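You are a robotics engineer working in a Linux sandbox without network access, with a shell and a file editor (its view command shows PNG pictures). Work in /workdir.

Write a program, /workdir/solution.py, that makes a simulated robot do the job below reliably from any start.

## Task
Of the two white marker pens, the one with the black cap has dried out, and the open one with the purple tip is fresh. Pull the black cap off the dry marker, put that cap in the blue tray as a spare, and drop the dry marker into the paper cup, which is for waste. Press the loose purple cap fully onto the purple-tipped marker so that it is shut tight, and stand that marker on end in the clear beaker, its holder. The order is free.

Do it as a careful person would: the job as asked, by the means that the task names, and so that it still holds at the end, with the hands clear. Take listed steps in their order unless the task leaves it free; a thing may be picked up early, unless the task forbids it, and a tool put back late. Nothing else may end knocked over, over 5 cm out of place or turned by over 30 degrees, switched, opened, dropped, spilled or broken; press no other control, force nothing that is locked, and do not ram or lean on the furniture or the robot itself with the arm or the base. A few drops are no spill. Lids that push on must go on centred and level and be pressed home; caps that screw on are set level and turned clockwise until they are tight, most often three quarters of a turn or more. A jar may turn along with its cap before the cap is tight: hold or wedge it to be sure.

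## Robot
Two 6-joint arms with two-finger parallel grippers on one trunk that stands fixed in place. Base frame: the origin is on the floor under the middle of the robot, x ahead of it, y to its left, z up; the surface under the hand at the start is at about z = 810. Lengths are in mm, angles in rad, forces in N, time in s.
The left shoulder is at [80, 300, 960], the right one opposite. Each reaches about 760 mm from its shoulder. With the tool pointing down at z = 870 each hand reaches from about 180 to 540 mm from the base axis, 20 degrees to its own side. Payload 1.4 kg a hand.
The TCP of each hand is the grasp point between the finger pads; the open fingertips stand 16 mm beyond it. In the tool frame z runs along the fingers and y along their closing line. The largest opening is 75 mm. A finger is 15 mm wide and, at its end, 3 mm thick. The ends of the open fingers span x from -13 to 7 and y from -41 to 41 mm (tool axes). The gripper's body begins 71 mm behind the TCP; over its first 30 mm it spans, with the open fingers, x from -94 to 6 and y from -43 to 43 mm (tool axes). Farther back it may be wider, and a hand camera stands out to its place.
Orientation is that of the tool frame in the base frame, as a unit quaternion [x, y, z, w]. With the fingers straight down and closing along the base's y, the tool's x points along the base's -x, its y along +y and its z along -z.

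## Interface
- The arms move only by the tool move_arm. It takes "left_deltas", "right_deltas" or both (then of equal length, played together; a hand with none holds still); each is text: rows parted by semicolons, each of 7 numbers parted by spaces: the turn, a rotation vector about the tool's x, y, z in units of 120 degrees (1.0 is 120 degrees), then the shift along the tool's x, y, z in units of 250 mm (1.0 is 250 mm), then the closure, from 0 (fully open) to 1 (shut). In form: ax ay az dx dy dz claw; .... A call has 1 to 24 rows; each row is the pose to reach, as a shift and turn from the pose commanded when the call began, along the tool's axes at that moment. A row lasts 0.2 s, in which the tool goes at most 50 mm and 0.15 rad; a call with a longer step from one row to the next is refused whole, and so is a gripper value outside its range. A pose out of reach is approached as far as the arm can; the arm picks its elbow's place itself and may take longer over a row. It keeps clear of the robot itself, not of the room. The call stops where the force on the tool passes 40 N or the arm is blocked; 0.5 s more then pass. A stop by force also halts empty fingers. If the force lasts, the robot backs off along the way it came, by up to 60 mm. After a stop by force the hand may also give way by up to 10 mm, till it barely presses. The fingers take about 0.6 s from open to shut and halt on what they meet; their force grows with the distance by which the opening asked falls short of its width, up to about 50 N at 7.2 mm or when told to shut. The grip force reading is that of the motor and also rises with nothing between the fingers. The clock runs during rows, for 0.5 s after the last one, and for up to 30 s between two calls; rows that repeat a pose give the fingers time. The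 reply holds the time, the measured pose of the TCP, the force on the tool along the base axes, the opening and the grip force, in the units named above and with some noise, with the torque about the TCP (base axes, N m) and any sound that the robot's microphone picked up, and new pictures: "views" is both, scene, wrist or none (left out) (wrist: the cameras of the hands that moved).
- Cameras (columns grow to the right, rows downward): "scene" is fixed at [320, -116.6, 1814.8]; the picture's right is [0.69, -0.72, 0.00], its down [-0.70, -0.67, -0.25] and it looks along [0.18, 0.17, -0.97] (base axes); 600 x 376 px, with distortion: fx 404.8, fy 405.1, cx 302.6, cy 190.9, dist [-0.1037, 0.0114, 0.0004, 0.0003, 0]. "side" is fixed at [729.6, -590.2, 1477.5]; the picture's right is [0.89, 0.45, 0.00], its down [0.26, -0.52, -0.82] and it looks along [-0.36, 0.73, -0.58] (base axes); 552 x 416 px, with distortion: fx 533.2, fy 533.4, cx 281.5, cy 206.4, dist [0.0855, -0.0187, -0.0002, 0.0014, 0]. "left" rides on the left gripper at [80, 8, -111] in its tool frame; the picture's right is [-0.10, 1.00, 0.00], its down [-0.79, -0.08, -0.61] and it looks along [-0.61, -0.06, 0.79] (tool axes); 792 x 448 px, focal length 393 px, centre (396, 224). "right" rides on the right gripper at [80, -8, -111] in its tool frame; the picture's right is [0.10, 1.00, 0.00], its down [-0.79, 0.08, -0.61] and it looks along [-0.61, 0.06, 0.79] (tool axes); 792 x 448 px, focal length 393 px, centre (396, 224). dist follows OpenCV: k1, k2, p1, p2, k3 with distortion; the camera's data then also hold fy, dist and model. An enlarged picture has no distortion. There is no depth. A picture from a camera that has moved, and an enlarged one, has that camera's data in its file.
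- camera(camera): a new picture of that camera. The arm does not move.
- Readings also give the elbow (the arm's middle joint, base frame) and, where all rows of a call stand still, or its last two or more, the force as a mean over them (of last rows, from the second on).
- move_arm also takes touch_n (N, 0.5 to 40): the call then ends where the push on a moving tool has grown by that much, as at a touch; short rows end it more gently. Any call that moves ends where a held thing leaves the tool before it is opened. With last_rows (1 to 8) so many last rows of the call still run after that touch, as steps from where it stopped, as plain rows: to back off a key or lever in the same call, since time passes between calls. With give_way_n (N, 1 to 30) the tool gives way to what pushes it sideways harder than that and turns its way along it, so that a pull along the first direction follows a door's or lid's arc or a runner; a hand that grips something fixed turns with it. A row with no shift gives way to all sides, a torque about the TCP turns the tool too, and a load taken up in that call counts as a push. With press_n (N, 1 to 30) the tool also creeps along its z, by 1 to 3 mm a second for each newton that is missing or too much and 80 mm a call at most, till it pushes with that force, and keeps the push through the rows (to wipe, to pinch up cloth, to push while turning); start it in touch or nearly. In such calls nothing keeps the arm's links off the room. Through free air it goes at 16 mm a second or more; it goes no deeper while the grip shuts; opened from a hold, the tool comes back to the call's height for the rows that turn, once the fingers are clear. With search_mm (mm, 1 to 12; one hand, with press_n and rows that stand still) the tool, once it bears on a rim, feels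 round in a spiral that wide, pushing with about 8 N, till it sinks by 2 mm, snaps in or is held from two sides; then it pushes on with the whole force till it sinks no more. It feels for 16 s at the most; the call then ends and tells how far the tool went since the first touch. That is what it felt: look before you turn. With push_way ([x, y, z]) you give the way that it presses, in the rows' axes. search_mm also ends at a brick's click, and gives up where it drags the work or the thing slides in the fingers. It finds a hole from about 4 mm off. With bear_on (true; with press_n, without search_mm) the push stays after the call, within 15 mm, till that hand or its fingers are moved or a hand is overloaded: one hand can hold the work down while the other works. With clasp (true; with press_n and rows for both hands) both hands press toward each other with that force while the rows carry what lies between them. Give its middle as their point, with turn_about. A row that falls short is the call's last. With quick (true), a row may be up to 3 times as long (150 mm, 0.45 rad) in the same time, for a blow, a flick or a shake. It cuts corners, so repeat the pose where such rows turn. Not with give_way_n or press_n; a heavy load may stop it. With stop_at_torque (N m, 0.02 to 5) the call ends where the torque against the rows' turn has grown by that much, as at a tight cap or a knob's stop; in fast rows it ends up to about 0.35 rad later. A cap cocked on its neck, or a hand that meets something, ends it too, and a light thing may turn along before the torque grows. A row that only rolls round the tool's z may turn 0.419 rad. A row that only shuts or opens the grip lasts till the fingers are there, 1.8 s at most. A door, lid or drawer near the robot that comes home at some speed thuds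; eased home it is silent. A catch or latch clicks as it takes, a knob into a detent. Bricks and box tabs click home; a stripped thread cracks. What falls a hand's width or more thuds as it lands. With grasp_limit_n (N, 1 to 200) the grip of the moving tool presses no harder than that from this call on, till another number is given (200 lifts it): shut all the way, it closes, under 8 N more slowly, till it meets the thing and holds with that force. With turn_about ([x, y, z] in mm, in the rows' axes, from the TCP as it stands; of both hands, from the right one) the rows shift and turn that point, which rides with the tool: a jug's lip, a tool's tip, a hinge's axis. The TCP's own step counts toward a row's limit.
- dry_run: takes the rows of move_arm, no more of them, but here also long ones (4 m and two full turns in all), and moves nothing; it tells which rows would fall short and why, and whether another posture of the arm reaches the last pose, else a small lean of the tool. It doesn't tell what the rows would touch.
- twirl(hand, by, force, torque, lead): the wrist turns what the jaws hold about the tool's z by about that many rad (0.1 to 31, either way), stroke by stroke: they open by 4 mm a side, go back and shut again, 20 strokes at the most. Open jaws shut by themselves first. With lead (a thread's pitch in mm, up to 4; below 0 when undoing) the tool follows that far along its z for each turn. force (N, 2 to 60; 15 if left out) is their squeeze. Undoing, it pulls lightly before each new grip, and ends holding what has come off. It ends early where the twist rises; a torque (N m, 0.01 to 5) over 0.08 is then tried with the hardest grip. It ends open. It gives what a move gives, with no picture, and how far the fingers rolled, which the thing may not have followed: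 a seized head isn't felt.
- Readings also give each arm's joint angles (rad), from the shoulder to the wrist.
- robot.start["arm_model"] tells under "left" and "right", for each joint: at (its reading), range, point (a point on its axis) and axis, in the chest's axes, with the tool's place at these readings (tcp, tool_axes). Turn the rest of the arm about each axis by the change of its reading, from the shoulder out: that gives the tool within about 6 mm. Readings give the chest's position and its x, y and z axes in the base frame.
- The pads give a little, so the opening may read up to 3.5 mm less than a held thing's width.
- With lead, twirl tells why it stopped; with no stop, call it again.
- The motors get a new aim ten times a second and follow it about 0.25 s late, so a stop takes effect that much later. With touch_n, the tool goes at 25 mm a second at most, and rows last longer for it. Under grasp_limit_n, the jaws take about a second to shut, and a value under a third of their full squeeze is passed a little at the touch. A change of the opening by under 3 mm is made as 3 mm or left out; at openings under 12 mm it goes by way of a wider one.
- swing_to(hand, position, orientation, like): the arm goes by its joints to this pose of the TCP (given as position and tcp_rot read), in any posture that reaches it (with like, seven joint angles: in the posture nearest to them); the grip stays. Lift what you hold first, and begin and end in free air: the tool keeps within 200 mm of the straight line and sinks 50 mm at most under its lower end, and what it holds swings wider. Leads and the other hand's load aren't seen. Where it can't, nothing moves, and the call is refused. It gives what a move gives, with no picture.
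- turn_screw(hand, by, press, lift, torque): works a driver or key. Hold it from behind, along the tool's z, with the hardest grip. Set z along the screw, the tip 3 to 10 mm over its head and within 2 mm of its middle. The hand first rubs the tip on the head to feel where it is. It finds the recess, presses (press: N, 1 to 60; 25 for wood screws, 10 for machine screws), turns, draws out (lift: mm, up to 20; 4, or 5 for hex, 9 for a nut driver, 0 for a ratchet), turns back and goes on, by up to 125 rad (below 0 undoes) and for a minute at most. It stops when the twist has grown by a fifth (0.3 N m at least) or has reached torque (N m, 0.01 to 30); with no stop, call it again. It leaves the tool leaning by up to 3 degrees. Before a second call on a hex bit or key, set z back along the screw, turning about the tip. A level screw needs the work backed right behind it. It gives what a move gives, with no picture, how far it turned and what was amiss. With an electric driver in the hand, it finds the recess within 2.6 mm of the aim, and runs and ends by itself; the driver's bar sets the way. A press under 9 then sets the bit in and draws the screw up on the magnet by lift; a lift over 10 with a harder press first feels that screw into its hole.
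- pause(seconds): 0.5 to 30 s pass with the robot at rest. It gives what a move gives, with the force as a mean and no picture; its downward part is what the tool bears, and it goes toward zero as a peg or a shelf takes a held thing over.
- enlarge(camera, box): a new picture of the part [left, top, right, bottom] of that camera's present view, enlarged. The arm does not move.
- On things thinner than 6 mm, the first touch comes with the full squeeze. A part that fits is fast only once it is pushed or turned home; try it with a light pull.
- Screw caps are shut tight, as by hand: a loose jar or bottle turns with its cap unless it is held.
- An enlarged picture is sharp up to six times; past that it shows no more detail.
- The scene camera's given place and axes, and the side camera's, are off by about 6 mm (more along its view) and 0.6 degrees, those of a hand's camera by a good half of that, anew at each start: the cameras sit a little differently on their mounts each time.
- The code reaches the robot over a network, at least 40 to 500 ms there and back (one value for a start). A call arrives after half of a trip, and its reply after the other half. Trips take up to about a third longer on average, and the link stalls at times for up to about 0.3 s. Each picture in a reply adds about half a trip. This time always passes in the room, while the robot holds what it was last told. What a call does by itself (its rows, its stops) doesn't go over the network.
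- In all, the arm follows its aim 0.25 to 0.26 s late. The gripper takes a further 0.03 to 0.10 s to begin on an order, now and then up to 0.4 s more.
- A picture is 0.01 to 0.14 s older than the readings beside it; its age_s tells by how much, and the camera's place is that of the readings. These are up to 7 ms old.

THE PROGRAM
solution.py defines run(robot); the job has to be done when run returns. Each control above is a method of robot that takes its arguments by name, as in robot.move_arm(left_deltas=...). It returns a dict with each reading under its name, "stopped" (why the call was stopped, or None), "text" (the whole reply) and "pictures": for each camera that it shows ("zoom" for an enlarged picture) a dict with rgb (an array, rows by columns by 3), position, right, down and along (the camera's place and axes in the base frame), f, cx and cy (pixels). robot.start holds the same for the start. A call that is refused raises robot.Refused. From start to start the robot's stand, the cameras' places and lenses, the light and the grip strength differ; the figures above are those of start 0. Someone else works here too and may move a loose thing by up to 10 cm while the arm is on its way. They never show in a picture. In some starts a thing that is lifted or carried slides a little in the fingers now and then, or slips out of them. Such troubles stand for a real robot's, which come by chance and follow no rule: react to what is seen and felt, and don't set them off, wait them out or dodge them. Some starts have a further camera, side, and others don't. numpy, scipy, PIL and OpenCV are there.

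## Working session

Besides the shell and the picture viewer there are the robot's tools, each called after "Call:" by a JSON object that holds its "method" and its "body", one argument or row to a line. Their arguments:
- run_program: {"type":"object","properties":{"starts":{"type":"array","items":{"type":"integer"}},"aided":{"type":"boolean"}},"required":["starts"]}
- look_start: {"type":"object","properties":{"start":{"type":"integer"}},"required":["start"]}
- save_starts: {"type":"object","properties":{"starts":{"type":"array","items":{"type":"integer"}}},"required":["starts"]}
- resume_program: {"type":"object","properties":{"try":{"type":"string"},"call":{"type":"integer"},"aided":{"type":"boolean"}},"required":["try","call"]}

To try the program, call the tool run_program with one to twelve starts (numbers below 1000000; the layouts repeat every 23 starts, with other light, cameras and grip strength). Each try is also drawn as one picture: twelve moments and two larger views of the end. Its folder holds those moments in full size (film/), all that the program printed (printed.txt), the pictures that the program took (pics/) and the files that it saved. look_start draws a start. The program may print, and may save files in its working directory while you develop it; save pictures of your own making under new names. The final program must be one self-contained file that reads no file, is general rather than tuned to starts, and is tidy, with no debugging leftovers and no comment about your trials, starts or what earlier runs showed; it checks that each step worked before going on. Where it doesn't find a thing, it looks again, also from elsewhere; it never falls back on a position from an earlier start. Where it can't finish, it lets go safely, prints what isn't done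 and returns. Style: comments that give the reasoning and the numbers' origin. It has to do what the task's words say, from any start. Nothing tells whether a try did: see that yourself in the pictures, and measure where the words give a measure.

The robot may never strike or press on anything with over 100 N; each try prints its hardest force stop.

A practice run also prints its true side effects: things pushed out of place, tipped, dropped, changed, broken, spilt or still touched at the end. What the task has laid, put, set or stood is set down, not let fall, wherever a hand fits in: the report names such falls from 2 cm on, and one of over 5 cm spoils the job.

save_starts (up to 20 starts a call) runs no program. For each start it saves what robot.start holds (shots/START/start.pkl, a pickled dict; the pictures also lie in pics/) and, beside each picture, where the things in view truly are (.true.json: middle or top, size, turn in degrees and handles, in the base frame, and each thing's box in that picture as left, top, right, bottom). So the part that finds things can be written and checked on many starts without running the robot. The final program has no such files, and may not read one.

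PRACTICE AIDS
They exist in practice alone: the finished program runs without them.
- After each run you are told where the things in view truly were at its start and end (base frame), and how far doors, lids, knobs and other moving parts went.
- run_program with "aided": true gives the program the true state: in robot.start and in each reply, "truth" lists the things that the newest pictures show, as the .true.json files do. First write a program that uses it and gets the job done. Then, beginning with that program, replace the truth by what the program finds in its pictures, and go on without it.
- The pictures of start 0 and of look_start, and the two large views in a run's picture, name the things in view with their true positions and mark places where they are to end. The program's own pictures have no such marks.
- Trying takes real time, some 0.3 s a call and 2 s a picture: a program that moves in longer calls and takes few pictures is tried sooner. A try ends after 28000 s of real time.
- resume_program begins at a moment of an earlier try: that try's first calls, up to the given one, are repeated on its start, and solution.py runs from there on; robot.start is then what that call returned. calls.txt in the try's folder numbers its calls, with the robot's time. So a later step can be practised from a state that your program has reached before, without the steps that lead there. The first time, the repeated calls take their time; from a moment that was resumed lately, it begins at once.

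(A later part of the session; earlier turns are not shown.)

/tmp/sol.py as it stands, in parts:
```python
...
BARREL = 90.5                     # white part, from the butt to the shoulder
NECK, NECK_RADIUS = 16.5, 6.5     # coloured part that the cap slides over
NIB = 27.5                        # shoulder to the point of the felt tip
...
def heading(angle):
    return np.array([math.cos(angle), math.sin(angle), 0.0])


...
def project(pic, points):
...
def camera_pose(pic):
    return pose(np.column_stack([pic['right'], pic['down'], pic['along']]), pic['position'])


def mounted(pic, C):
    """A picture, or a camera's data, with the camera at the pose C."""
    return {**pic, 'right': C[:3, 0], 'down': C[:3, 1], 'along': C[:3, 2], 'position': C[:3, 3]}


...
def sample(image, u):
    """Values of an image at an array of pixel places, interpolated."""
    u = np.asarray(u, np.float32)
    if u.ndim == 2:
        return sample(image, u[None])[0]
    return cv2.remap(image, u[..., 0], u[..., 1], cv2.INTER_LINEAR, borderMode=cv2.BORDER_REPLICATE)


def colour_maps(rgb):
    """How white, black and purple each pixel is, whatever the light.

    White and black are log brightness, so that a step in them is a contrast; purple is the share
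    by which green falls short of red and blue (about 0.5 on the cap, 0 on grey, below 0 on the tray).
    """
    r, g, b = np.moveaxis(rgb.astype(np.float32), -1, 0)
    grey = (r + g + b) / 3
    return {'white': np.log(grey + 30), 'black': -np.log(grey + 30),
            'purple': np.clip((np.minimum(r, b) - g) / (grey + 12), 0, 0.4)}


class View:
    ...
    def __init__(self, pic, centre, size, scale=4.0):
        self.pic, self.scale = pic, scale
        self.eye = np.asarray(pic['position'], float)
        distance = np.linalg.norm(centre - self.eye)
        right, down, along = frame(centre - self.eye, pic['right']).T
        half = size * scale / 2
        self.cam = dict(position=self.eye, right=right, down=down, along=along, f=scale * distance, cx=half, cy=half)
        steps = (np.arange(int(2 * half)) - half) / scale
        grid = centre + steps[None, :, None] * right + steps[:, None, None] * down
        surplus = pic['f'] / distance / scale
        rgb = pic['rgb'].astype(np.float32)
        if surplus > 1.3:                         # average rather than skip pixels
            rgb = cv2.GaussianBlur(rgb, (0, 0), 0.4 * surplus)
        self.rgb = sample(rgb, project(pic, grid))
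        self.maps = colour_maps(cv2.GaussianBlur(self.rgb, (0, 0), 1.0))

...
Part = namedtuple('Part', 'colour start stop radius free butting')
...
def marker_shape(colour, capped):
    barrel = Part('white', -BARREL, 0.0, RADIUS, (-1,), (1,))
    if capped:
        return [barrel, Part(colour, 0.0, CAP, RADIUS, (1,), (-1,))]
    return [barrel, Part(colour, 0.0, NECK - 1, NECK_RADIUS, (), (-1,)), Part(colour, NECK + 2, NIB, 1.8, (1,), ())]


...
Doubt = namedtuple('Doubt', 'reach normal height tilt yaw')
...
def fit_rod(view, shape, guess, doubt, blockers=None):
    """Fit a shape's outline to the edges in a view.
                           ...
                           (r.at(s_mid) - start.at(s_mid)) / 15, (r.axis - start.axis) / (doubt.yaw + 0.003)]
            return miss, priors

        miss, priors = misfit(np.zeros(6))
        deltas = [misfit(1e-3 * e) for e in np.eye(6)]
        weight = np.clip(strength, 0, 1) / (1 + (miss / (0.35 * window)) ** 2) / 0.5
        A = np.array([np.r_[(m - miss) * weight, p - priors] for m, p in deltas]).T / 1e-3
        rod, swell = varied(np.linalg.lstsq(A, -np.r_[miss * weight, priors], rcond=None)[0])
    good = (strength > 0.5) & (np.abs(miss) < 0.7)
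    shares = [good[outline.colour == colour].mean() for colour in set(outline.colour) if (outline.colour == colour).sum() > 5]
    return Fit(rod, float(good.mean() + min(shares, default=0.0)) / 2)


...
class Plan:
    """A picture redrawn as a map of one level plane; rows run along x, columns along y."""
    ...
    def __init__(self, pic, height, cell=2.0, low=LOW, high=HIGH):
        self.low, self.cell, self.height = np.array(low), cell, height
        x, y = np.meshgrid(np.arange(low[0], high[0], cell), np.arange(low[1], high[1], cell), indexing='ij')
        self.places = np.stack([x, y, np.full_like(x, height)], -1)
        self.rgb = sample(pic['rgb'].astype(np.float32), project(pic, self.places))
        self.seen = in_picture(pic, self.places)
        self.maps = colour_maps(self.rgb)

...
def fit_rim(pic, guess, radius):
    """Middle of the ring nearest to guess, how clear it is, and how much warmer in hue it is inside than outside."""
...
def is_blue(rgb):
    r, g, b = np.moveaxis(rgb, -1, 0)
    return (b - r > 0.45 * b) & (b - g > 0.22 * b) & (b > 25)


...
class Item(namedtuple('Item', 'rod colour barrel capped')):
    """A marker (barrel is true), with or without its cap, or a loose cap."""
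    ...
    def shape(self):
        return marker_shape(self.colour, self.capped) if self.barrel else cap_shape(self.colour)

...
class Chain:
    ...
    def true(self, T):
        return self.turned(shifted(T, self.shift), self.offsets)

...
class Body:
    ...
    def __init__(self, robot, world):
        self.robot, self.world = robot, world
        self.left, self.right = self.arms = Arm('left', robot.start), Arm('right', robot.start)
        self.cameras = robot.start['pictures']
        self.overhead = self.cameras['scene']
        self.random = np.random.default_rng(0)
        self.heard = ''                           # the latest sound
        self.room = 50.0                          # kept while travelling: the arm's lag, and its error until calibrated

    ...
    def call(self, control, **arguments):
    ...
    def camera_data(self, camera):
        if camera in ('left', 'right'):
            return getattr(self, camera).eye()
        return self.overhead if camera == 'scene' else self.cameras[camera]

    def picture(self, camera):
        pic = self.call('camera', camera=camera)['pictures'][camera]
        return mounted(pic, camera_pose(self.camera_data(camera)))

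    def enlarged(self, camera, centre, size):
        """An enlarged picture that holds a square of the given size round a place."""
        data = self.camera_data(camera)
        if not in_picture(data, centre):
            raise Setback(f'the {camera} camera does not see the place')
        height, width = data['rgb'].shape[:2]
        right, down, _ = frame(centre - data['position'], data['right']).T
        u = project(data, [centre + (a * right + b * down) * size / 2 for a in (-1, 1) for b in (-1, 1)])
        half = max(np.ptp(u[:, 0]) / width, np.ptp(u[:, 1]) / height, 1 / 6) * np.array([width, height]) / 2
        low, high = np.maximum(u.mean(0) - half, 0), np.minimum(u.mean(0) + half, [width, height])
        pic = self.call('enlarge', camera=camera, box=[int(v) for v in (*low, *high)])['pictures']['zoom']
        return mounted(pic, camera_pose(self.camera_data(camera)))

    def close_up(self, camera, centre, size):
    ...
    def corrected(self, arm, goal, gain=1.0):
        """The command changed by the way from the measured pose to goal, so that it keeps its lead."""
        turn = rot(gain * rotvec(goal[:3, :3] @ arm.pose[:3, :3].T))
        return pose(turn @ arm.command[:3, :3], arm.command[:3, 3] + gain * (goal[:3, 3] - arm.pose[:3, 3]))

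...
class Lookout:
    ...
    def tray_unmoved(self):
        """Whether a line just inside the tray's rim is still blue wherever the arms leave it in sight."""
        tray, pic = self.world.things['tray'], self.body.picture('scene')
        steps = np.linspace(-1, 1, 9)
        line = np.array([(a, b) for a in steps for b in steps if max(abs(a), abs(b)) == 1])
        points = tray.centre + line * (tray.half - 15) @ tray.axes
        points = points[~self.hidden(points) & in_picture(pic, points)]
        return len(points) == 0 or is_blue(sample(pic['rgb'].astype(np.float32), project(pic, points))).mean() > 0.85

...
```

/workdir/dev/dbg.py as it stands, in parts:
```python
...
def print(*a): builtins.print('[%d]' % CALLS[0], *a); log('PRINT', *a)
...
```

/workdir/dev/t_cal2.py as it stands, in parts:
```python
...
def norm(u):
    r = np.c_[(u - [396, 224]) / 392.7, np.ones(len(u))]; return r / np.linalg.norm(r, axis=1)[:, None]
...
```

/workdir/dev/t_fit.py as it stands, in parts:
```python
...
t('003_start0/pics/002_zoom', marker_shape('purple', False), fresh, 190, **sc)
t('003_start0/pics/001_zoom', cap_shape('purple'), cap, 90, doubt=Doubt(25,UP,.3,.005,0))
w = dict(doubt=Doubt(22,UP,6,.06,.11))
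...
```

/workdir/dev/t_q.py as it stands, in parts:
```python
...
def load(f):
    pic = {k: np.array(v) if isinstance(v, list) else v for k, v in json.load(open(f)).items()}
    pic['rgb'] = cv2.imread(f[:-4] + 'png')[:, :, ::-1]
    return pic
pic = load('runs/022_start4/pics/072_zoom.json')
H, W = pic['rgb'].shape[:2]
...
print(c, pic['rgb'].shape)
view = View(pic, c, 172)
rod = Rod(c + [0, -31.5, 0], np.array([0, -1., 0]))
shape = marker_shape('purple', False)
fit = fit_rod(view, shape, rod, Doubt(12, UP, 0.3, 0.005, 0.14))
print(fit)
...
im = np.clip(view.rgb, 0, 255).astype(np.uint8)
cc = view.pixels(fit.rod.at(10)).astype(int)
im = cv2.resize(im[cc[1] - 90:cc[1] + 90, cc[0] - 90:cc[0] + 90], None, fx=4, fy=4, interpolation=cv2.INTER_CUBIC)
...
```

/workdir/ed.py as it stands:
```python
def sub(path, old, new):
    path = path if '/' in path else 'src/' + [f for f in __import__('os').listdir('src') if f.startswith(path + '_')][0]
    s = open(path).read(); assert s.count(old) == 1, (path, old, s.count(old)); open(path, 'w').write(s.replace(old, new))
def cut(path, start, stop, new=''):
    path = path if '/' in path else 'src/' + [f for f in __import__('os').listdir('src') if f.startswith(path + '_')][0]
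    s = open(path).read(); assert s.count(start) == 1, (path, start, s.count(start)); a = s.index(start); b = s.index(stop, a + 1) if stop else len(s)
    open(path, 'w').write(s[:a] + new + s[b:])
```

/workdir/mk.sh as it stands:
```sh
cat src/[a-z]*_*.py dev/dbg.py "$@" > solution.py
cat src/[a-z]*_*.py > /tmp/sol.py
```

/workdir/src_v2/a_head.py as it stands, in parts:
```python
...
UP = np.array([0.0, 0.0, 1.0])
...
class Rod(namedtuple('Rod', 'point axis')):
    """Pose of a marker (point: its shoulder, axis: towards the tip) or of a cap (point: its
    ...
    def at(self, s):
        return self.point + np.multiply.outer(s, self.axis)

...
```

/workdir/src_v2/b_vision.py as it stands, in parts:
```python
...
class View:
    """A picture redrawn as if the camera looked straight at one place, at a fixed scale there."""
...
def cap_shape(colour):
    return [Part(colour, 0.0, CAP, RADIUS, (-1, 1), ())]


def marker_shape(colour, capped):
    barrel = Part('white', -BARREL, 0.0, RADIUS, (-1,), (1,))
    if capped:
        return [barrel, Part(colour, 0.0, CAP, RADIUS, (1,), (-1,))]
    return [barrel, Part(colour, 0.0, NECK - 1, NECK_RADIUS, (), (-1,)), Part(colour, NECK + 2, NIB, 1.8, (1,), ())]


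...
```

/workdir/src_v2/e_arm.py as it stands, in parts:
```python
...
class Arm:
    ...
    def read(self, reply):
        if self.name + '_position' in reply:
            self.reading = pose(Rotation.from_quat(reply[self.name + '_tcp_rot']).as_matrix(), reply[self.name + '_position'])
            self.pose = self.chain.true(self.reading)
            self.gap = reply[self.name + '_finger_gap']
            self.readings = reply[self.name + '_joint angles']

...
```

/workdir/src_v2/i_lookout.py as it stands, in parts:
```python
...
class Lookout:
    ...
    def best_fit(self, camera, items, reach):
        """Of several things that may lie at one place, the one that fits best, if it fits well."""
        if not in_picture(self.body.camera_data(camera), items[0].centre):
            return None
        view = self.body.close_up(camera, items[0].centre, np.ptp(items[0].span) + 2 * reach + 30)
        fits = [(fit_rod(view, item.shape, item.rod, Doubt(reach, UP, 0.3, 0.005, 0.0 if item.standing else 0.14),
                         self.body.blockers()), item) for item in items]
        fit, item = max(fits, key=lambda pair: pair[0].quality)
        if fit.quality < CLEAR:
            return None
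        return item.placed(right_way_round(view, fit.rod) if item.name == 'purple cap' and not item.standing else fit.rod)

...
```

View /workdir/v/m.png

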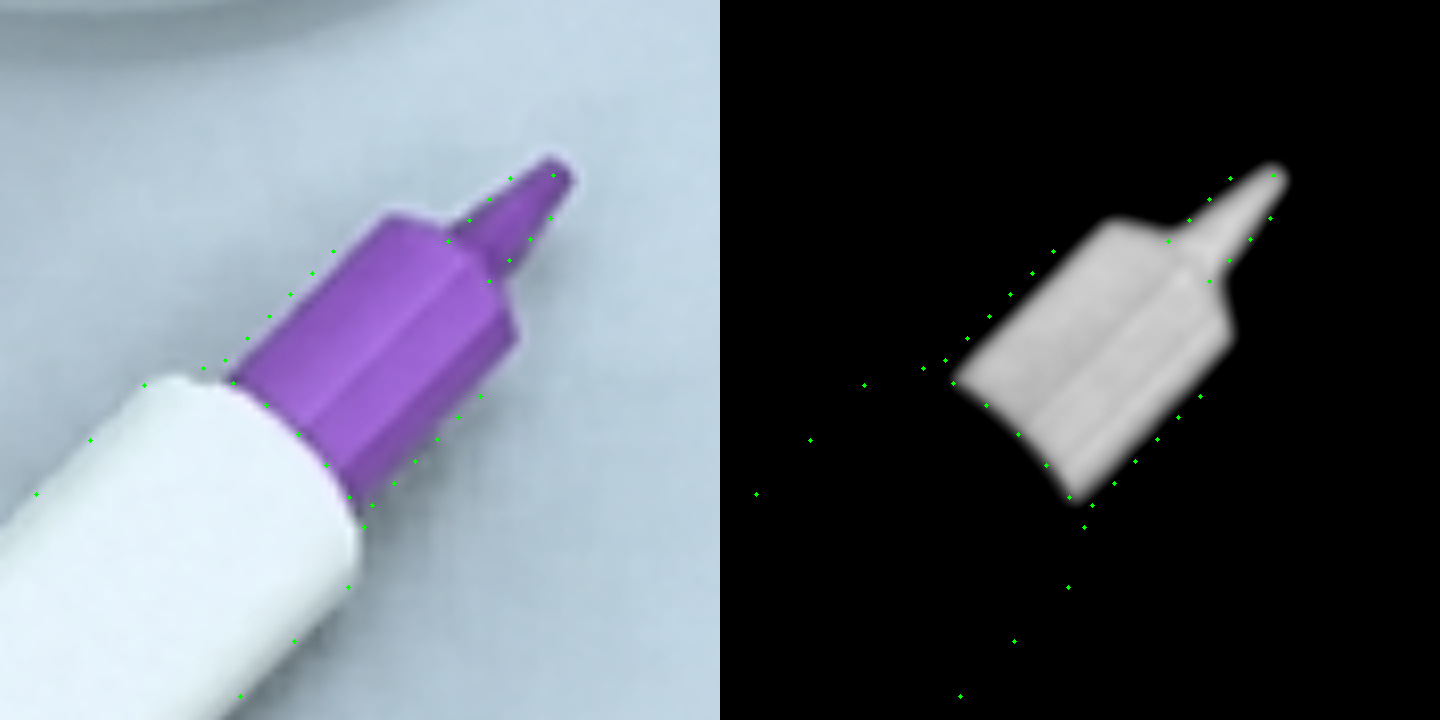

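```bash
cd /workdir && python - <<'EOF'
s = open('dev/t_q.py').read()
s = s.replace('072_zoom', '013_zoom').replace("rod = Rod(c + [0, -31.5, 0], np.array([0, -1., 0]))", "rod = Rod(np.array([410.6, 6.9, 810]), UP)").replace("marker_shape('purple', False)", "cap_shape('purple')").replace("View(pic, c, 172)", "View(pic, np.array([410.6, 6.9, 830]), 93)").replace('0.005, 0.14', '0.005, 0.0').replace('fit.rod.at(10)', 'fit.rod.at(21)')
open('/tmp/tq2.py', 'w').write(s)
EOF
python /tmp/tq2.py
```

```text
[423.84   1.68 819.  ] (377, 600, 3)
Fit(rod=Rod(point=array([410.64,   6.88, 809.99]), axis=array([-0.,  0.,  1.])), quality=0.68)
purple 1.5 r9.0 e0 peak 0.76 at -1.00
purple 1.5 r9.0 e0 peak 0.50 at -1.00
purple 3.9 r9.0 e0 peak 0.77 at -0.88
purple 3.9 r9.0 e0 peak 0.49 at -0.88
purple 6.2 r9.0 e0 peak 0.76 at -0.75
purple 6.2 r9.0 e0 peak 0.46 at -1.00
purple 8.6 r9.0 e0 peak 0.76 at -0.88
purple 8.6 r9.0 e0 peak 0.48 at -1.00
purple 10.9 r9.0 e0 peak 0.83 at -0.75
purple 10.9 r9.0 e0 peak 0.46 at -1.12
purple 13.3 r9.0 e0 peak 0.94 at -0.88
purple 13.3 r9.0 e0 peak 0.46 at -1.00
purple 15.6 r9.0 e0 peak 0.90 at -0.75
purple 15.6 r9.0 e0 peak 0.50 at -3.00
purple 18.0 r9.0 e0 peak 0.97 at -0.88
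purple 18.0 r9.0 e0 peak 0.67 at -2.62
purple 20.3 r9.0 e0 peak 1.01 at -1.00
purple 20.3 r9.0 e0 peak 0.80 at -2.25
purple 22.7 r9.0 e0 peak 1.29 at -1.25
purple 22.7 r9.0 e0 peak 0.92 at -2.38
purple 25.0 r9.0 e0 peak 1.53 at -1.25
purple 25.0 r9.0 e0 peak 1.11 at -2.75
purple 27.4 r9.0 e0 peak 1.67 at -1.00
purple 27.4 r9.0 e0 peak 1.21 at -1.00
purple 29.7 r9.0 e0 peak 1.85 at -0.75
purple 29.7 r9.0 e0 peak 1.60 at -1.00
purple 32.1 r9.0 e0 peak 2.07 at -0.62
purple 32.1 r9.0 e0 peak 2.08 at -0.88
purple 34.4 r9.0 e0 peak 2.28 at -0.50
purple 34.4 r9.0 e0 peak 2.43 at -0.75
purple 36.8 r9.0 e0 peak 2.45 at -0.38
purple 36.8 r9.0 e0 peak 2.53 at -0.62
purple 39.1 r9.0 e0 peak 2.54 at -0.25
purple 39.1 r9.0 e0 peak 2.48 at -0.62
purple 41.5 r9.0 e0 peak 2.49 at -0.25
purple 41.5 r9.0 e0 peak 2.50 at -0.50
purple 0.0 r9.0 e-1 peak 0.67 at -1.38
purple 0.0 r9.0 e-1 peak 0.64 at -1.62
purple 0.0 r9.0 e-1 peak 0.82 at -1.38
purple 0.0 r9.0 e-1 peak 0.90 at -1.38
purple 0.0 r9.0 e-1 peak 0.94 at -1.50
purple 0.0 r9.0 e-1 peak 0.86 at -1.50
purple 0.0 r9.0 e-1 peak 0.76 at -1.25
purple 43.0 r9.0 e1 peak 2.45 at -0.38
purple 43.0 r9.0 e1 peak 2.44 at -0.50
purple 43.0 r9.0 e1 peak 2.53 at -0.25
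purple 43.0 r9.0 e1 peak 2.47 at -0.38
purple 43.0 r9.0 e1 peak 2.47 at -0.38
purple 43.0 r9.0 e1 peak 2.41 at -0.25
purple 43.0 r9.0 e1 peak 2.48 at -0.38
```

View /workdir/v/m.png

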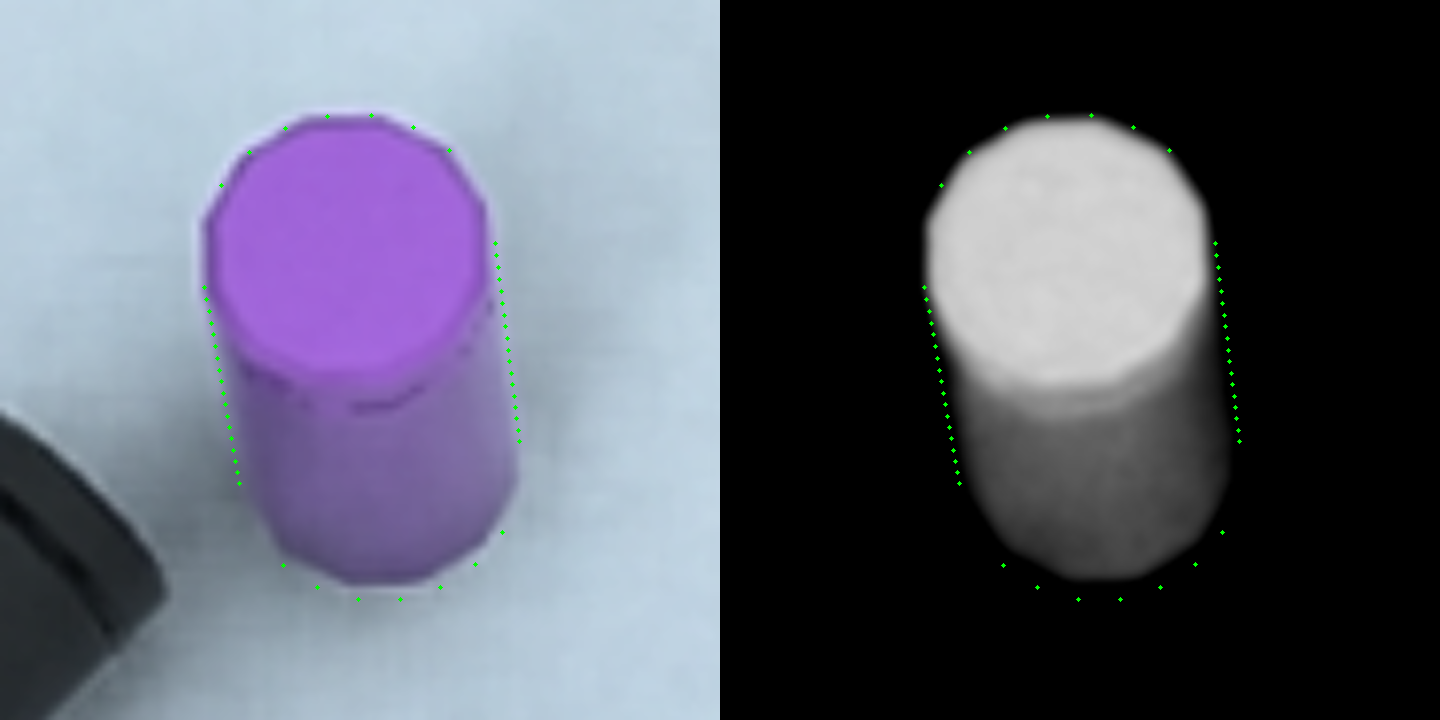

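```bash
cd /workdir && cp /tmp/sol.py /tmp/sol_old.py 2>/dev/null; sh mk.sh; cp /tmp/sol.py /tmp/sol_old.py; python - <<'EOF'
from ed import *
sub('a', "NECK, NECK_RADIUS = 16.5, 6.5     # coloured part that the cap slides over", "NECK, NECK_RADIUS = 16.5, 6.0     # coloured part that the cap slides over")
sub('b', "Part(colour, NECK + 2, NIB, 1.8, (1,), ())]", "Part(colour, NECK + 4, NIB, 1.7, (1,), ())]")
sub('b', '''def colour_maps(rgb):''', '''def white_balance(rgb):
    """Gains for red, green and blue that make the desk, the largest bright surface in a picture, grey."""
    pixels = rgb.reshape(-1, 3).astype(np.float32)
    desk = np.median(pixels[pixels.sum(1) >= np.percentile(pixels.sum(1), 70)], 0) + 1
    return desk.mean() / desk


def colour_maps(rgb):''')
sub('b', "    r, g, b = np.moveaxis(rgb.astype(np.float32), -1, 0)\n    grey", "    r, g, b = np.moveaxis(rgb, -1, 0)\n    grey")
sub('b', "        rgb = pic['rgb'].astype(np.float32)\n", "        rgb = pic['rgb']\n")
sub('b', "(np.abs(miss) < 0.7)", "(np.abs(miss) < 0.8)")
sub('c', "sample(pic['rgb'].astype(np.float32), project(pic, self.places))", "sample(pic['rgb'], project(pic, self.places))")
sub('i', "sample(pic['rgb'].astype(np.float32), project(pic, points))", "sample(pic['rgb'], project(pic, points))")
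sub('f', """        self.overhead = self.cameras['scene']
""", """        self.gains = {camera: white_balance(pic['rgb']) for camera, pic in self.cameras.items()}
        self.overhead = self.cameras['scene']
""")
cut('f', "    def picture(self, camera):", "    def enlarged(", '''    def developed(self, camera, pic):
        """A picture with its colours balanced and its camera's place corrected."""
        return {**mounted(pic, camera_pose(self.camera_data(camera))), 'rgb': pic['rgb'] * self.gains[camera]}

    def picture(self, camera):
        return self.developed(camera, self.call('camera', camera=camera)['pictures'][camera])

''')
sub('f', """        pic = self.call('enlarge', camera=camera, box=[int(v) for v in (*low, *high)])['pictures']['zoom']
        return mounted(pic, camera_pose(self.camera_data(camera)))
""", """        return self.developed(camera, self.call('enlarge', camera=camera, box=[int(v) for v in (*low, *high)])['pictures']['zoom'])
""")
EOF
sh mk.sh; cat dev/t_survey.py; ls runs; cat > dev/t_gain.py <<'EOF'
import sys, pickle
sys.path.insert(0, '/tmp')
from sol import *
np.set_printoptions(precision=2, suppress=True, linewidth=200)
for s in range(0, 40, 2):
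    st = pickle.load(open(f'shots/{s}/start.pkl', 'rb'))
    print(s, *[(c[0], white_balance(p['rgb'])) for c, p in st['pictures'].items()])
EOF
python dev/t_gain.py | sed 's/array//g; s/, dtype=float32//g'
```

```text
import sys, pickle, json, time, glob
sys.path.insert(0, '/tmp')
from sol import *
for s in range(40):
    st = pickle.load(open(f'shots/{s}/start.pkl', 'rb')); p = st['pictures']['scene']
    th = json.load(open(f'shots/{s}/pics/000_scene.true.json'))['things']
    T = lambda n: [np.array(t['centre']) for t in th if t['name'] == n]
    mk = sorted(T('marker'), key=lambda c: c[1]); t0 = time.time()
    w = World(); cup = T('paper cup')[0]; w.bounds = np.array([[cup[0] - 160, cup[1] - 330], [cup[0] + 44, cup[1] + 450]])
    c = marker_candidates(p, w); out = []
    def rank(pts, true):
        d = [np.linalg.norm((q - true)[:2]) for q in pts]
        k = int(np.argmin(d)) if d else -1
        return '%d/%d %4.0f' % (k, len(d), d[k] if d else 999), k
    for col, m in zip(('purple', 'black'), mk):
        t, k = rank([r.point for r in c[col]], m + [0, -31.5, 0]); out.append(t + ' %4.0f' % np.degrees(angle_between(c[col][k].axis, [0, -1, 0])))
    caps = sorted(T('marker cap'), key=lambda c: c[1])
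    out.append(rank(spot_candidates(p, 'purple', w), caps[0])[0]); out.append(rank(spot_candidates(p, 'black', w), caps[1])[0])
    print(s, ' | '.join(out))
003_start0
004_start0
005_start1
006_start27
007_start0
008_start0
009_start0
010_start0
011_start0
012_start0
013_start0
014_start0
015_start0
016_start0
016_start2
016_start3
017_start2
018_start2
019_start4
019_start5
019_start6
019_start7
019_start8
019_start9
020_start4
020_start5
020_start8
021_start5
021_start8
022_start10
022_start4
022_start8
0 ('s', ([1.03, 0.99, 0.98])) ('r', ([1.02, 1.01, 0.97])) ('l', ([1., 1., 1.])) ('s', ([1.04, 1.  , 0.96]))
2 ('s', ([1.05, 1.  , 0.96])) ('r', ([1.05, 0.99, 0.96])) ('l', ([1.09, 1.  , 0.92])) ('s', ([1.05, 0.99, 0.96]))
4 ('s', ([1.1 , 0.98, 0.93])) ('r', ([1.05, 0.99, 0.97])) ('l', ([1.04, 0.99, 0.97])) ('s', ([1.07, 0.98, 0.96]))
6 ('s', ([1.05, 1.  , 0.95])) ('r', ([1.09, 1.01, 0.91])) ('l', ([1.13, 1.02, 0.88])) ('s', ([1.06, 1.02, 0.93]))
8 ('s', ([1.06, 1.  , 0.95])) ('r', ([1.09, 0.99, 0.93])) ('l', ([1.06, 1.  , 0.95])) ('s', ([1.06, 1.  , 0.94]))
10 ('s', ([1.05, 0.99, 0.96])) ('r', ([1.03, 0.99, 0.98])) ('l', ([1.02, 1.  , 0.98])) ('s', ([1.04, 1.  , 0.97]))
12 ('s', ([1.08, 0.99, 0.93])) ('r', ([1.07, 1.01, 0.93])) ('l', ([1.11, 1.01, 0.9 ])) ('s', ([1.09, 1.01, 0.91]))
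14 ('s', ([1.04, 1.01, 0.96])) ('r', ([1.06, 1.01, 0.94])) ('l', ([1.1 , 1.02, 0.9 ])) ('s', ([1.06, 1.01, 0.93]))
16 ('s', ([1.02, 1.  , 0.99])) ('r', ([1.06, 0.99, 0.95])) ('l', ([1.05, 0.99, 0.97])) ('s', ([1.06, 0.99, 0.96]))
18 ('s', ([1.01, 1.  , 0.98])) ('r', ([1.02, 1.  , 0.98])) ('l', ([1.01, 1.01, 0.98])) ('s', ([1.02, 1.  , 0.98]))
20 ('s', ([1.14, 0.98, 0.91])) ('r', ([1.05, 0.99, 0.97])) ('l', ([1.1 , 0.99, 0.93])) ('s', ([1.03, 1.  , 0.97]))
22 ('s', ([1.02, 1.01, 0.97])) ('r', ([1.06, 1.01, 0.94])) ('l', ([1.04, 1.01, 0.95])) ('s', ([1.02, 1.01, 0.97]))
24 ('s', ([1.09, 0.99, 0.93])) ('r', ([1.04, 1.  , 0.96])) ('l', ([1.01, 1.01, 0.98])) ('s', ([1.04, 1.01, 0.96]))
26 ('s', ([1.02, 1.  , 0.98])) ('r', ([0.98, 1.  , 1.01])) ('l', ([0.98, 1.01, 1.  ])) ('s', ([1.  , 1.  , 0.99]))
28 ('s', ([1.08, 0.99, 0.94])) ('r', ([1., 1., 1.])) ('l', ([1.06, 1.  , 0.95])) ('s', ([1.01, 0.99, 0.99]))
30 ('s', ([1.02, 0.99, 0.99])) ('r', ([1.05, 0.99, 0.96])) ('l', ([1.03, 0.99, 0.98])) ('s', ([1.01, 0.99, 1.  ]))
32 ('s', ([1.06, 1.02, 0.93])) ('r', ([1.04, 1.01, 0.95])) ('l', ([1.06, 1.  , 0.95])) ('s', ([1.04, 1.01, 0.96]))
34 ('s', ([1.  , 0.99, 1.  ])) ('r', ([1.1 , 0.99, 0.93])) ('l', ([1.02, 1.02, 0.97])) ('s', ([1.07, 1.  , 0.94]))
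36 ('s', ([1.02, 1.  , 0.99])) ('r', ([1.01, 1.  , 0.99])) ('l', ([1.02, 1.  , 0.98])) ('s', ([0.99, 1.  , 1.01]))
38 ('s', ([1.05, 0.99, 0.96])) ('r', ([1.02, 1.  , 0.98])) ('l', ([1.04, 1.01, 0.95])) ('s', ([1.05, 1.  , 0.95]))
```

```bash
cd /workdir && cat > dev/t_q.py <<'EOF'
"""Quality of overhead fits on the true things, old and new."""
import sys, json, glob, pickle
sys.path.insert(0, '/tmp')
import sol, sol_old, numpy as np, cv2
np.set_printoptions(precision=2, suppress=True, linewidth=200)
def load(f):
    pic = {k: np.array(v) if isinstance(v, list) else v for k, v in json.load(open(f)).items()}
    pic['rgb'] = np.ascontiguousarray(cv2.imread(f[:-4] + 'png')[:, :, ::-1])
    return pic
for run in sorted(glob.glob('runs/01[69]*') + glob.glob('runs/022*')):
    s = int(run.split('start')[1]); th = json.load(open(f'shots/{s}/pics/000_scene.true.json'))['things']
    T = lambda n: sorted([np.array(t['centre']) for t in th if t['name'] == n], key=lambda c: c[1])
    g = sol.white_balance(load(f'{run}/pics/000_scene.json')['rgb'])
    zooms = [p for p in map(load, sorted(glob.glob(f'{run}/pics/*zoom.json'))[:10]) if p['position'][2] > 1600]
    out = []
    for name, c in (('pm', T('marker')[0]), ('bm', T('marker')[1] + [0, -8, 0]), ('pc', T('marker cap')[0])):
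        best = min(zooms, key=lambda p: np.linalg.norm(sol.project(p, c) - np.array(p['rgb'].shape[1::-1]) / 2))
        qs = []
        for m, pic in ((sol_old, best), (sol, {**best, 'rgb': best['rgb'] * g})):
            ax = np.array([0, -1., 0])
            if name == 'pc':
                items = [m.Item(m.Rod(c - [0, 0, 21], m.UP), 'purple', False, True)] + [m.Item(m.Rod(np.r_[c[:2], 819] - 21 * m.heading(a), m.heading(a)), 'purple', False, True) for a in np.arange(6) * np.pi / 6]
            else:
                items = [m.Item(m.Rod(c + (31.5 if name == 'pm' else 23.5) * ax, ax), 'purple' if name == 'pm' else 'black', True, k) for k in (name == 'bm', name != 'bm')]
            view = m.View(pic, c, 200)
            q = [m.fit_rod(view, it.shape, it.rod, m.Doubt(22, m.UP, 0.3, 0.005, 0.0 if it.standing else 0.14)).quality for it in items]
            qs.append('%.2f/%.2f' % (q[0], max(q[1:])))
        out.append(name + ' ' + ' -> '.join(qs))
    print(run[5:], ' | '.join(out))
EOF
sed -i "s/p = st\['pictures'\]\['scene'\]$/p = st['pictures']['scene']; p['rgb'] = p['rgb'] * white_balance(p['rgb'])/" dev/t_survey.py; (python dev/t_survey.py > /tmp/surv.txt &) ; python dev/t_q.py; sleep 60; cat /tmp/surv.txt
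```

```text
016_start0 pm 0.94/0.27 -> 1.00/0.27 | bm 0.97/0.43 -> 0.97/0.46 | pc 0.90/0.34 -> 0.94/0.36
016_start2 pm 0.84/0.31 -> 1.00/0.31 | bm 0.98/0.45 -> 0.98/0.55 | pc 1.00/0.32 -> 1.00/0.40
016_start3 pm 0.76/0.26 -> 0.93/0.26 | bm 0.83/0.34 -> 1.00/0.35 | pc 1.00/0.32 -> 1.00/0.40
019_start4 pm 0.66/0.24 -> 0.97/0.25 | bm 1.00/0.34 -> 1.00/0.35 | pc 0.64/0.34 -> 1.00/0.48
019_start5 pm 0.87/0.26 -> 0.88/0.26 | bm 0.98/0.45 -> 0.98/0.47 | pc 1.00/0.34 -> 1.00/0.34
019_start6 pm 0.81/0.31 -> 1.00/0.31 | bm 0.96/0.45 -> 0.98/0.47 | pc 1.00/0.36 -> 1.00/0.50
019_start7 pm 0.81/0.23 -> 0.90/0.23 | bm 0.74/0.34 -> 0.98/0.35 | pc 1.00/0.46 -> 1.00/0.52
019_start8 pm 0.67/0.23 -> 0.97/0.23 | bm 0.94/0.43 -> 0.96/0.46 | pc 0.98/0.32 -> 1.00/0.40
019_start9 pm 0.62/0.22 -> 0.87/0.22 | bm 0.85/0.40 -> 0.85/0.42 | pc 0.88/0.30 -> 1.00/0.40
022_start10 pm 0.76/0.23 -> 0.86/0.23 | bm 1.00/0.34 -> 1.00/0.35 | pc 1.00/0.34 -> 1.00/0.48
022_start4 pm 0.63/0.24 -> 0.97/0.25 | bm 1.00/0.34 -> 1.00/0.35 | pc 0.64/0.34 -> 1.00/0.50
022_start8 pm 0.76/0.23 -> 0.97/0.31 | bm 0.98/0.45 -> 0.98/0.47 | pc 1.00/0.34 -> 1.00/0.40
```

```bash
cd /workdir && sleep 120; cat /tmp/surv.txt
```

```text
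0 0/3   13    0 | 0/6    8    0 | 0/2    3 | 0/7    9
1 0/4   14    0 | 0/6   16    0 | 0/2   16 | 1/8   14
2 0/3    2    0 | 0/6    0    0 | 0/2    6 | 1/8    1
3 0/4   14    0 | 0/6   13    0 | 0/2   15 | 0/5   10
4 0/4   18    0 | 0/6   16    0 | 0/2   17 | 0/6   13
5 0/4    4    0 | 0/6    2    0 | 0/2    5 | 3/9    3
6 0/3    8    0 | 0/6   13    0 | 0/2   17 | 0/8   12
7 0/4    4    0 | 0/6    3    0 | 0/2    8 | 0/8    4
8 0/3    4    0 | 0/6    5    0 | 0/2    5 | 0/8    6
9 0/3    4    0 | 0/6    2    0 | 0/2    2 | 0/9    4
10 0/4   12    0 | 0/6   13    0 | 0/2   11 | 0/10   11
11 0/3   18    0 | 0/6   14    0 | 0/2   15 | 0/6   12
12 0/3   22    0 | 0/6   16    0 | 0/2   16 | 0/8   14
13 0/4    2    0 | 0/6    5    0 | 0/2    8 | 2/11    3
14 0/3   12    0 | 0/6    8    0 | 0/2    6 | 0/11   10
15 0/3   12    0 | 0/6    8    0 | 0/2    7 | 0/4   10
16 0/3   16    0 | 0/6   12    0 | 0/2   10 | 0/10   11
17 0/4   10    0 | 0/6    6    0 | 0/2   10 | 1/11    6
18 0/2    5    0 | 0/6    9    0 | 0/2   10 | 1/6    6
19 0/3    8    0 | 0/6    6    0 | 0/2   11 | 2/10    7
20 0/3   17    0 | 0/6   15    0 | 0/2   15 | 1/6   14
21 0/3   14    0 | 0/6    8    0 | 0/2    9 | 0/8   10
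22 0/2    5    0 | 0/6    8    0 | 0/2   11 | 1/6    9
23 0/3    6    0 | 0/6    5    0 | 0/2    8 | 0/7    5
24 0/3   10    0 | 0/6    6    0 | 0/2   10 | 0/8    9
25 0/3   17    0 | 0/6   19    0 | 0/2   17 | 1/8   18
26 0/3   12    0 | 0/6    8    0 | 0/2    3 | 1/13    9
27 0/2    5    0 | 0/6    8    0 | 0/2   11 | 1/5    9
28 0/2   10    0 | 0/6    8    0 | 0/2    3 | 1/8    6
29 0/4   13    0 | 0/6   14    0 | 0/2   19 | 2/7   12
30 0/4    8    0 | 0/6   10    0 | 0/2   11 | 1/4    8
31 0/2    2    0 | 0/6    3    0 | 0/2    5 | 1/5    5
32 0/4   16    0 | 0/6   10    0 | 0/2    7 | 1/7   11
33 0/4   15    0 | 0/6   14    0 | 0/2   18 | 0/4   12
34 0/3   18    0 | 0/6   15    0 | 0/2   18 | 0/6   14
35 0/3   30    0 | 0/6   28    0 | 0/2   27 | 0/5   27
36 0/3   10    0 | 0/6   12    0 | 0/2   10 | 0/5   10
37 0/3    4    0 | 0/6    4    0 | 0/2    9 | 0/7    1
38 0/2   18    0 | 0/6   14    0 | 0/2   13 | 1/8   14
39 0/3   11    0 | 0/6   10    0 | 0/2   13 | 1/9    6
```

```bash
cd /workdir && grep -l "left the tool" runs/*/trace.txt; grep -n -B12 -A6 "left the tool" runs/019_start4/trace.txt | grep -v "rim " | cut -c1-220 | tail -32; grep -n -B8 -A3 "left the tool" runs/020_start4/trace.txt | grep -v "rim " | cut -c1-220 | tail -14
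```

```text
runs/019_start4/trace.txt
111-[146 405s]   sight left black marker+ [418.9  67.6 819. ] [ 0.04 -1.    0.  ] -> black marker+ [417.5  67.2 808.9] [ 0.04 -1.    0.01] fit#19
112-[146 405s]   recalibrate [-1.37 -0.36 -9.9 ] -> None 
113-[153 413s]   lower left 15 -> None [419.5  41.9 828.5] lag [ 2.57 -1.03 13.37] F [ 1.9 -2.2  4.5]
114-[154 417s]   grip left 0 -> None 16.8 [423.1  41.4 828.2]
115-[154 417s]   recalibrate [-0.01  4.58 -0.  ] -> None 
116-[155 420s] look 
119-[158 422s] /look -> None cup:[567.9  54.1 922. ] beaker:[ 510.9 -228.9  940. ] tray:[498. 373. 880.] [ 91. 132.] fit#20
120-[158 422s] take_barrel left -1
121-[158 423s]   plan_insertion right black marker [59.8  0.  38.3] [0.87 0.   0.5 ] cup -> [11: T[ 564.7   53.6 1045.4] z[ 0.85  0.14 -0.5 ] x[-0.49 -0.08 -0.87] .. T[564.7  53.6 935.4] z[ 0.85  0.14 -0.5 ] x[-0.49 -0.0
122-[158 423s]   plan_meeting right black marker [59.8  0.  38.3] [0.87 0.   0.5 ] left black cap [24.  0.  8.] [-1.  0.  0.] [417.73  10.   810.  ] -1 -> right:T[381.9 -46.4 976.5] z[ 0.96  0.15 -0.23] x[-0.19  0.96 -0.
123:[160 442s]   TEXT stopped in row 7 (left hand): the held thing left the tool; the commanded pose is now the measured one ['heard: thud, thud, thud, thud', 'stopped in row 7 (left hand): the held thing left the tool; 
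124-[161 443s]   travel left T[412.9  41.5 957.1] z[ 0.21 -0.35 -0.91] x[-0.31 -0.91  0.28] !! the black marker slipped out of the fingers
125-[161 443s] /take_barrel !! the black marker slipped out of the fingers
126-[161 443s] PRINT Setback: the black marker slipped out of the fingers
127-[161 443s] recover 
128-[161 443s] look 
```

```bash
cd /workdir && sed -n 150,166p runs/019_start4/calls.txt; sed -n 122p runs/019_start4/trace.txt; ls runs/019_start4 | grep -v fit; ls runs/019_start4/film; grep -n "slid\|slip" runs/*/trace.txt | cut -c1-200 | head; grep -n "route n" runs/022_start4/trace.txt
```

```text
150 194.4 s move_arm
151 195.3 s move_arm
152 196.3 s move_arm
153 197.3 s move_arm
154 198.8 s move_arm
155 200.4 s move_arm
156 200.5 s camera
157 200.6 s enlarge
158 200.7 s enlarge
159 207.3 s move_arm
160 209.5 s move_arm
161 210.3 s swing_to
162 210.3 s camera
163 210.4 s enlarge
164 214.2 s enlarge
165 214.3 s enlarge
166 214.5 s enlarge
[158 423s]   plan_meeting right black marker [59.8  0.  38.3] [0.87 0.   0.5 ] left black cap [24.  0.  8.] [-1.  0.  0.] [417.73  10.   810.  ] -1 -> right:T[381.9 -46.4 976.5] z[ 0.96  0.15 -0.23] x[-0.19  0.96 -0.19] left:T[412.9  41.5 957.1] z[ 0.21 -0.35 -0.91] x[-0.31 -0.91  0.28] 
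calls.txt
film
film.png
pics
printed.txt
solution.py
trace.txt
00_0s.png
01_52s.png
02_126s.png
03_223s.png
04_348s.png
05_419s.png
06_467s.png
07_573s.png
08_687s.png
09_752s.png
10_763s.png
11_855s.png
runs/019_start4/trace.txt:124:[161 443s]   travel left T[412.9  41.5 957.1] z[ 0.21 -0.35 -0.91] x[-0.31 -0.91  0.28] !! the black marker slipped out of the fingers
runs/019_start4/trace.txt:125:[161 443s] /take_barrel !! the black marker slipped out of the fingers
runs/019_start4/trace.txt:126:[161 443s] PRINT Setback: the black marker slipped out of the fingers
82:[89 269s]       route n 12 from [406.  22. 891.] to [ 400. -243.  946.] xmin 400 zmax 946
97:[108 320s]       route n 32 from [ 443. -159.  879.] to [433. 167. 963.] xmin 433 zmax 963
99:[111 341s]       route n 48 from [ 400. -243.  946.] to [430.  59. 972.] xmin 400 zmax 972
145:[182 531s]       route n 36 from [437. 107. 965.] to [ 493. -224. 1029.] xmin 437 zmax 1030
152:[188 557s]       route n 8 from [ 489. -226. 1036.] to [ 510. -221. 1032.] xmin 489 zmax 1036
177:[232 649s]       route n 45 from [418.  99. 878.] to [454.  66. 985.] xmin 418 zmax 985
196:[253 729s]       route n 21 from [488. 167. 974.] to [503. 377. 921.] xmin 488 zmax 974
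208:[268 783s]       route n 36 from [466.   1. 980.] to [ 570.   58. 1006.] xmin 466 zmax 1022
215:[273 806s]       route n 2 from [ 571.   58. 1003.] to [ 570.   58. 1006.] xmin 570 zmax 1006
```

```bash
cd /workdir && cat > dev/t_homes.py <<'EOF'
import sys, json, glob
sys.path.insert(0, '/tmp')
from sol import *
np.set_printoptions(precision=2, suppress=True, linewidth=200)
def load(f):
    pic = {k: np.array(v) if isinstance(v, list) else v for k, v in json.load(open(f)).items()}
    pic['rgb'] = np.ascontiguousarray(cv2.imread(f[:-4] + 'png')[:, :, ::-1]).astype(np.float32)
    return pic
rows = []
for run in sys.argv[1:]:
    s = int(run.split('start')[1]); th = json.load(open(f'shots/{s % 23}/pics/000_scene.true.json'))['things']
    T = lambda n: [np.array(t['centre']) for t in th if t['name'] == n][0]
    g = white_balance(load(f'runs/{run}/pics/000_scene.json')['rgb'])
    row = []; out = []
    for n, h, R in (('paper cup', 922, 44), ('beaker', 940, 50)):
        c = np.r_[T(n)[:2], h]; got = []
        for f in sorted(glob.glob(f'runs/{run}/pics/*zoom.json')):
            if json.load(open(f))['position'][2] < 1600: continue
            pic = load(f); pic['rgb'] *= g
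            u = project(pic, c); H, W = pic['rgb'].shape[:2]
            if abs(u[0] - W / 2) < 70 and abs(u[1] - H / 2) < 70: got.append(pic)
        for pic in (got[0], got[-1]):
            cc = fit_rim(pic, c, R)[0]
            plan = Plan(pic, h, 1.0, cc[:2] - 75, cc[:2] + 75)
            inside = np.linalg.norm(plan.places - cc, axis=-1) < R - 6
            G = ndimage.gaussian_gradient_magnitude(plan.maps['white'], 1.0)
            out.append('%s e%s p%d' % (n[0], [int((G[inside] > t).sum()) for t in (0.015, 0.025, 0.04)], (plan.maps['purple'][inside] > 0.15).sum()))
            row.append(cv2.resize(np.clip(plan.rgb, 0, 255).astype(np.uint8), (170, 170)))
    print(run, ' | '.join(out))
    rows.append(np.hstack(row))
if len(rows) % 2: rows.append(rows[0] * 0)
cv2.imwrite('v/m.png', np.hstack([np.vstack(rows[::2]), np.vstack(rows[1::2])])[:, :, ::-1])
EOF
python dev/t_homes.py 016_start0 016_start3 019_start6 019_start7 019_start9 020_start4 021_start5 021_start8 022_start4 022_start8 022_start10 018_start2
```

```text
016_start0 p e[1651, 621, 187] p0 | p e[1606, 589, 195] p0 | b e[520, 424, 278] p0 | b e[1109, 875, 605] p423
016_start3 p e[2725, 1415, 393] p0 | p e[2662, 1460, 410] p0 | b e[236, 153, 84] p0 | b e[718, 359, 204] p0
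019_start6 p e[1272, 354, 121] p0 | p e[2788, 1789, 1012] p0 | b e[370, 314, 246] p0 | b e[940, 720, 491] p473
019_start7 p e[927, 331, 116] p0 | p e[2192, 1024, 516] p0 | b e[279, 148, 130] p0 | b e[691, 477, 381] p679
019_start9 p e[1451, 442, 179] p0 | p e[3585, 2294, 1188] p0 | b e[1109, 268, 229] p0 | b e[1698, 715, 556] p553Traceback (most recent call last):
  File "/workdir/dev/t_homes.py", line 22, in <module>
    for pic in (got[0], got[-1]):
                ~~~^^^
IndexError: list index out of range
```

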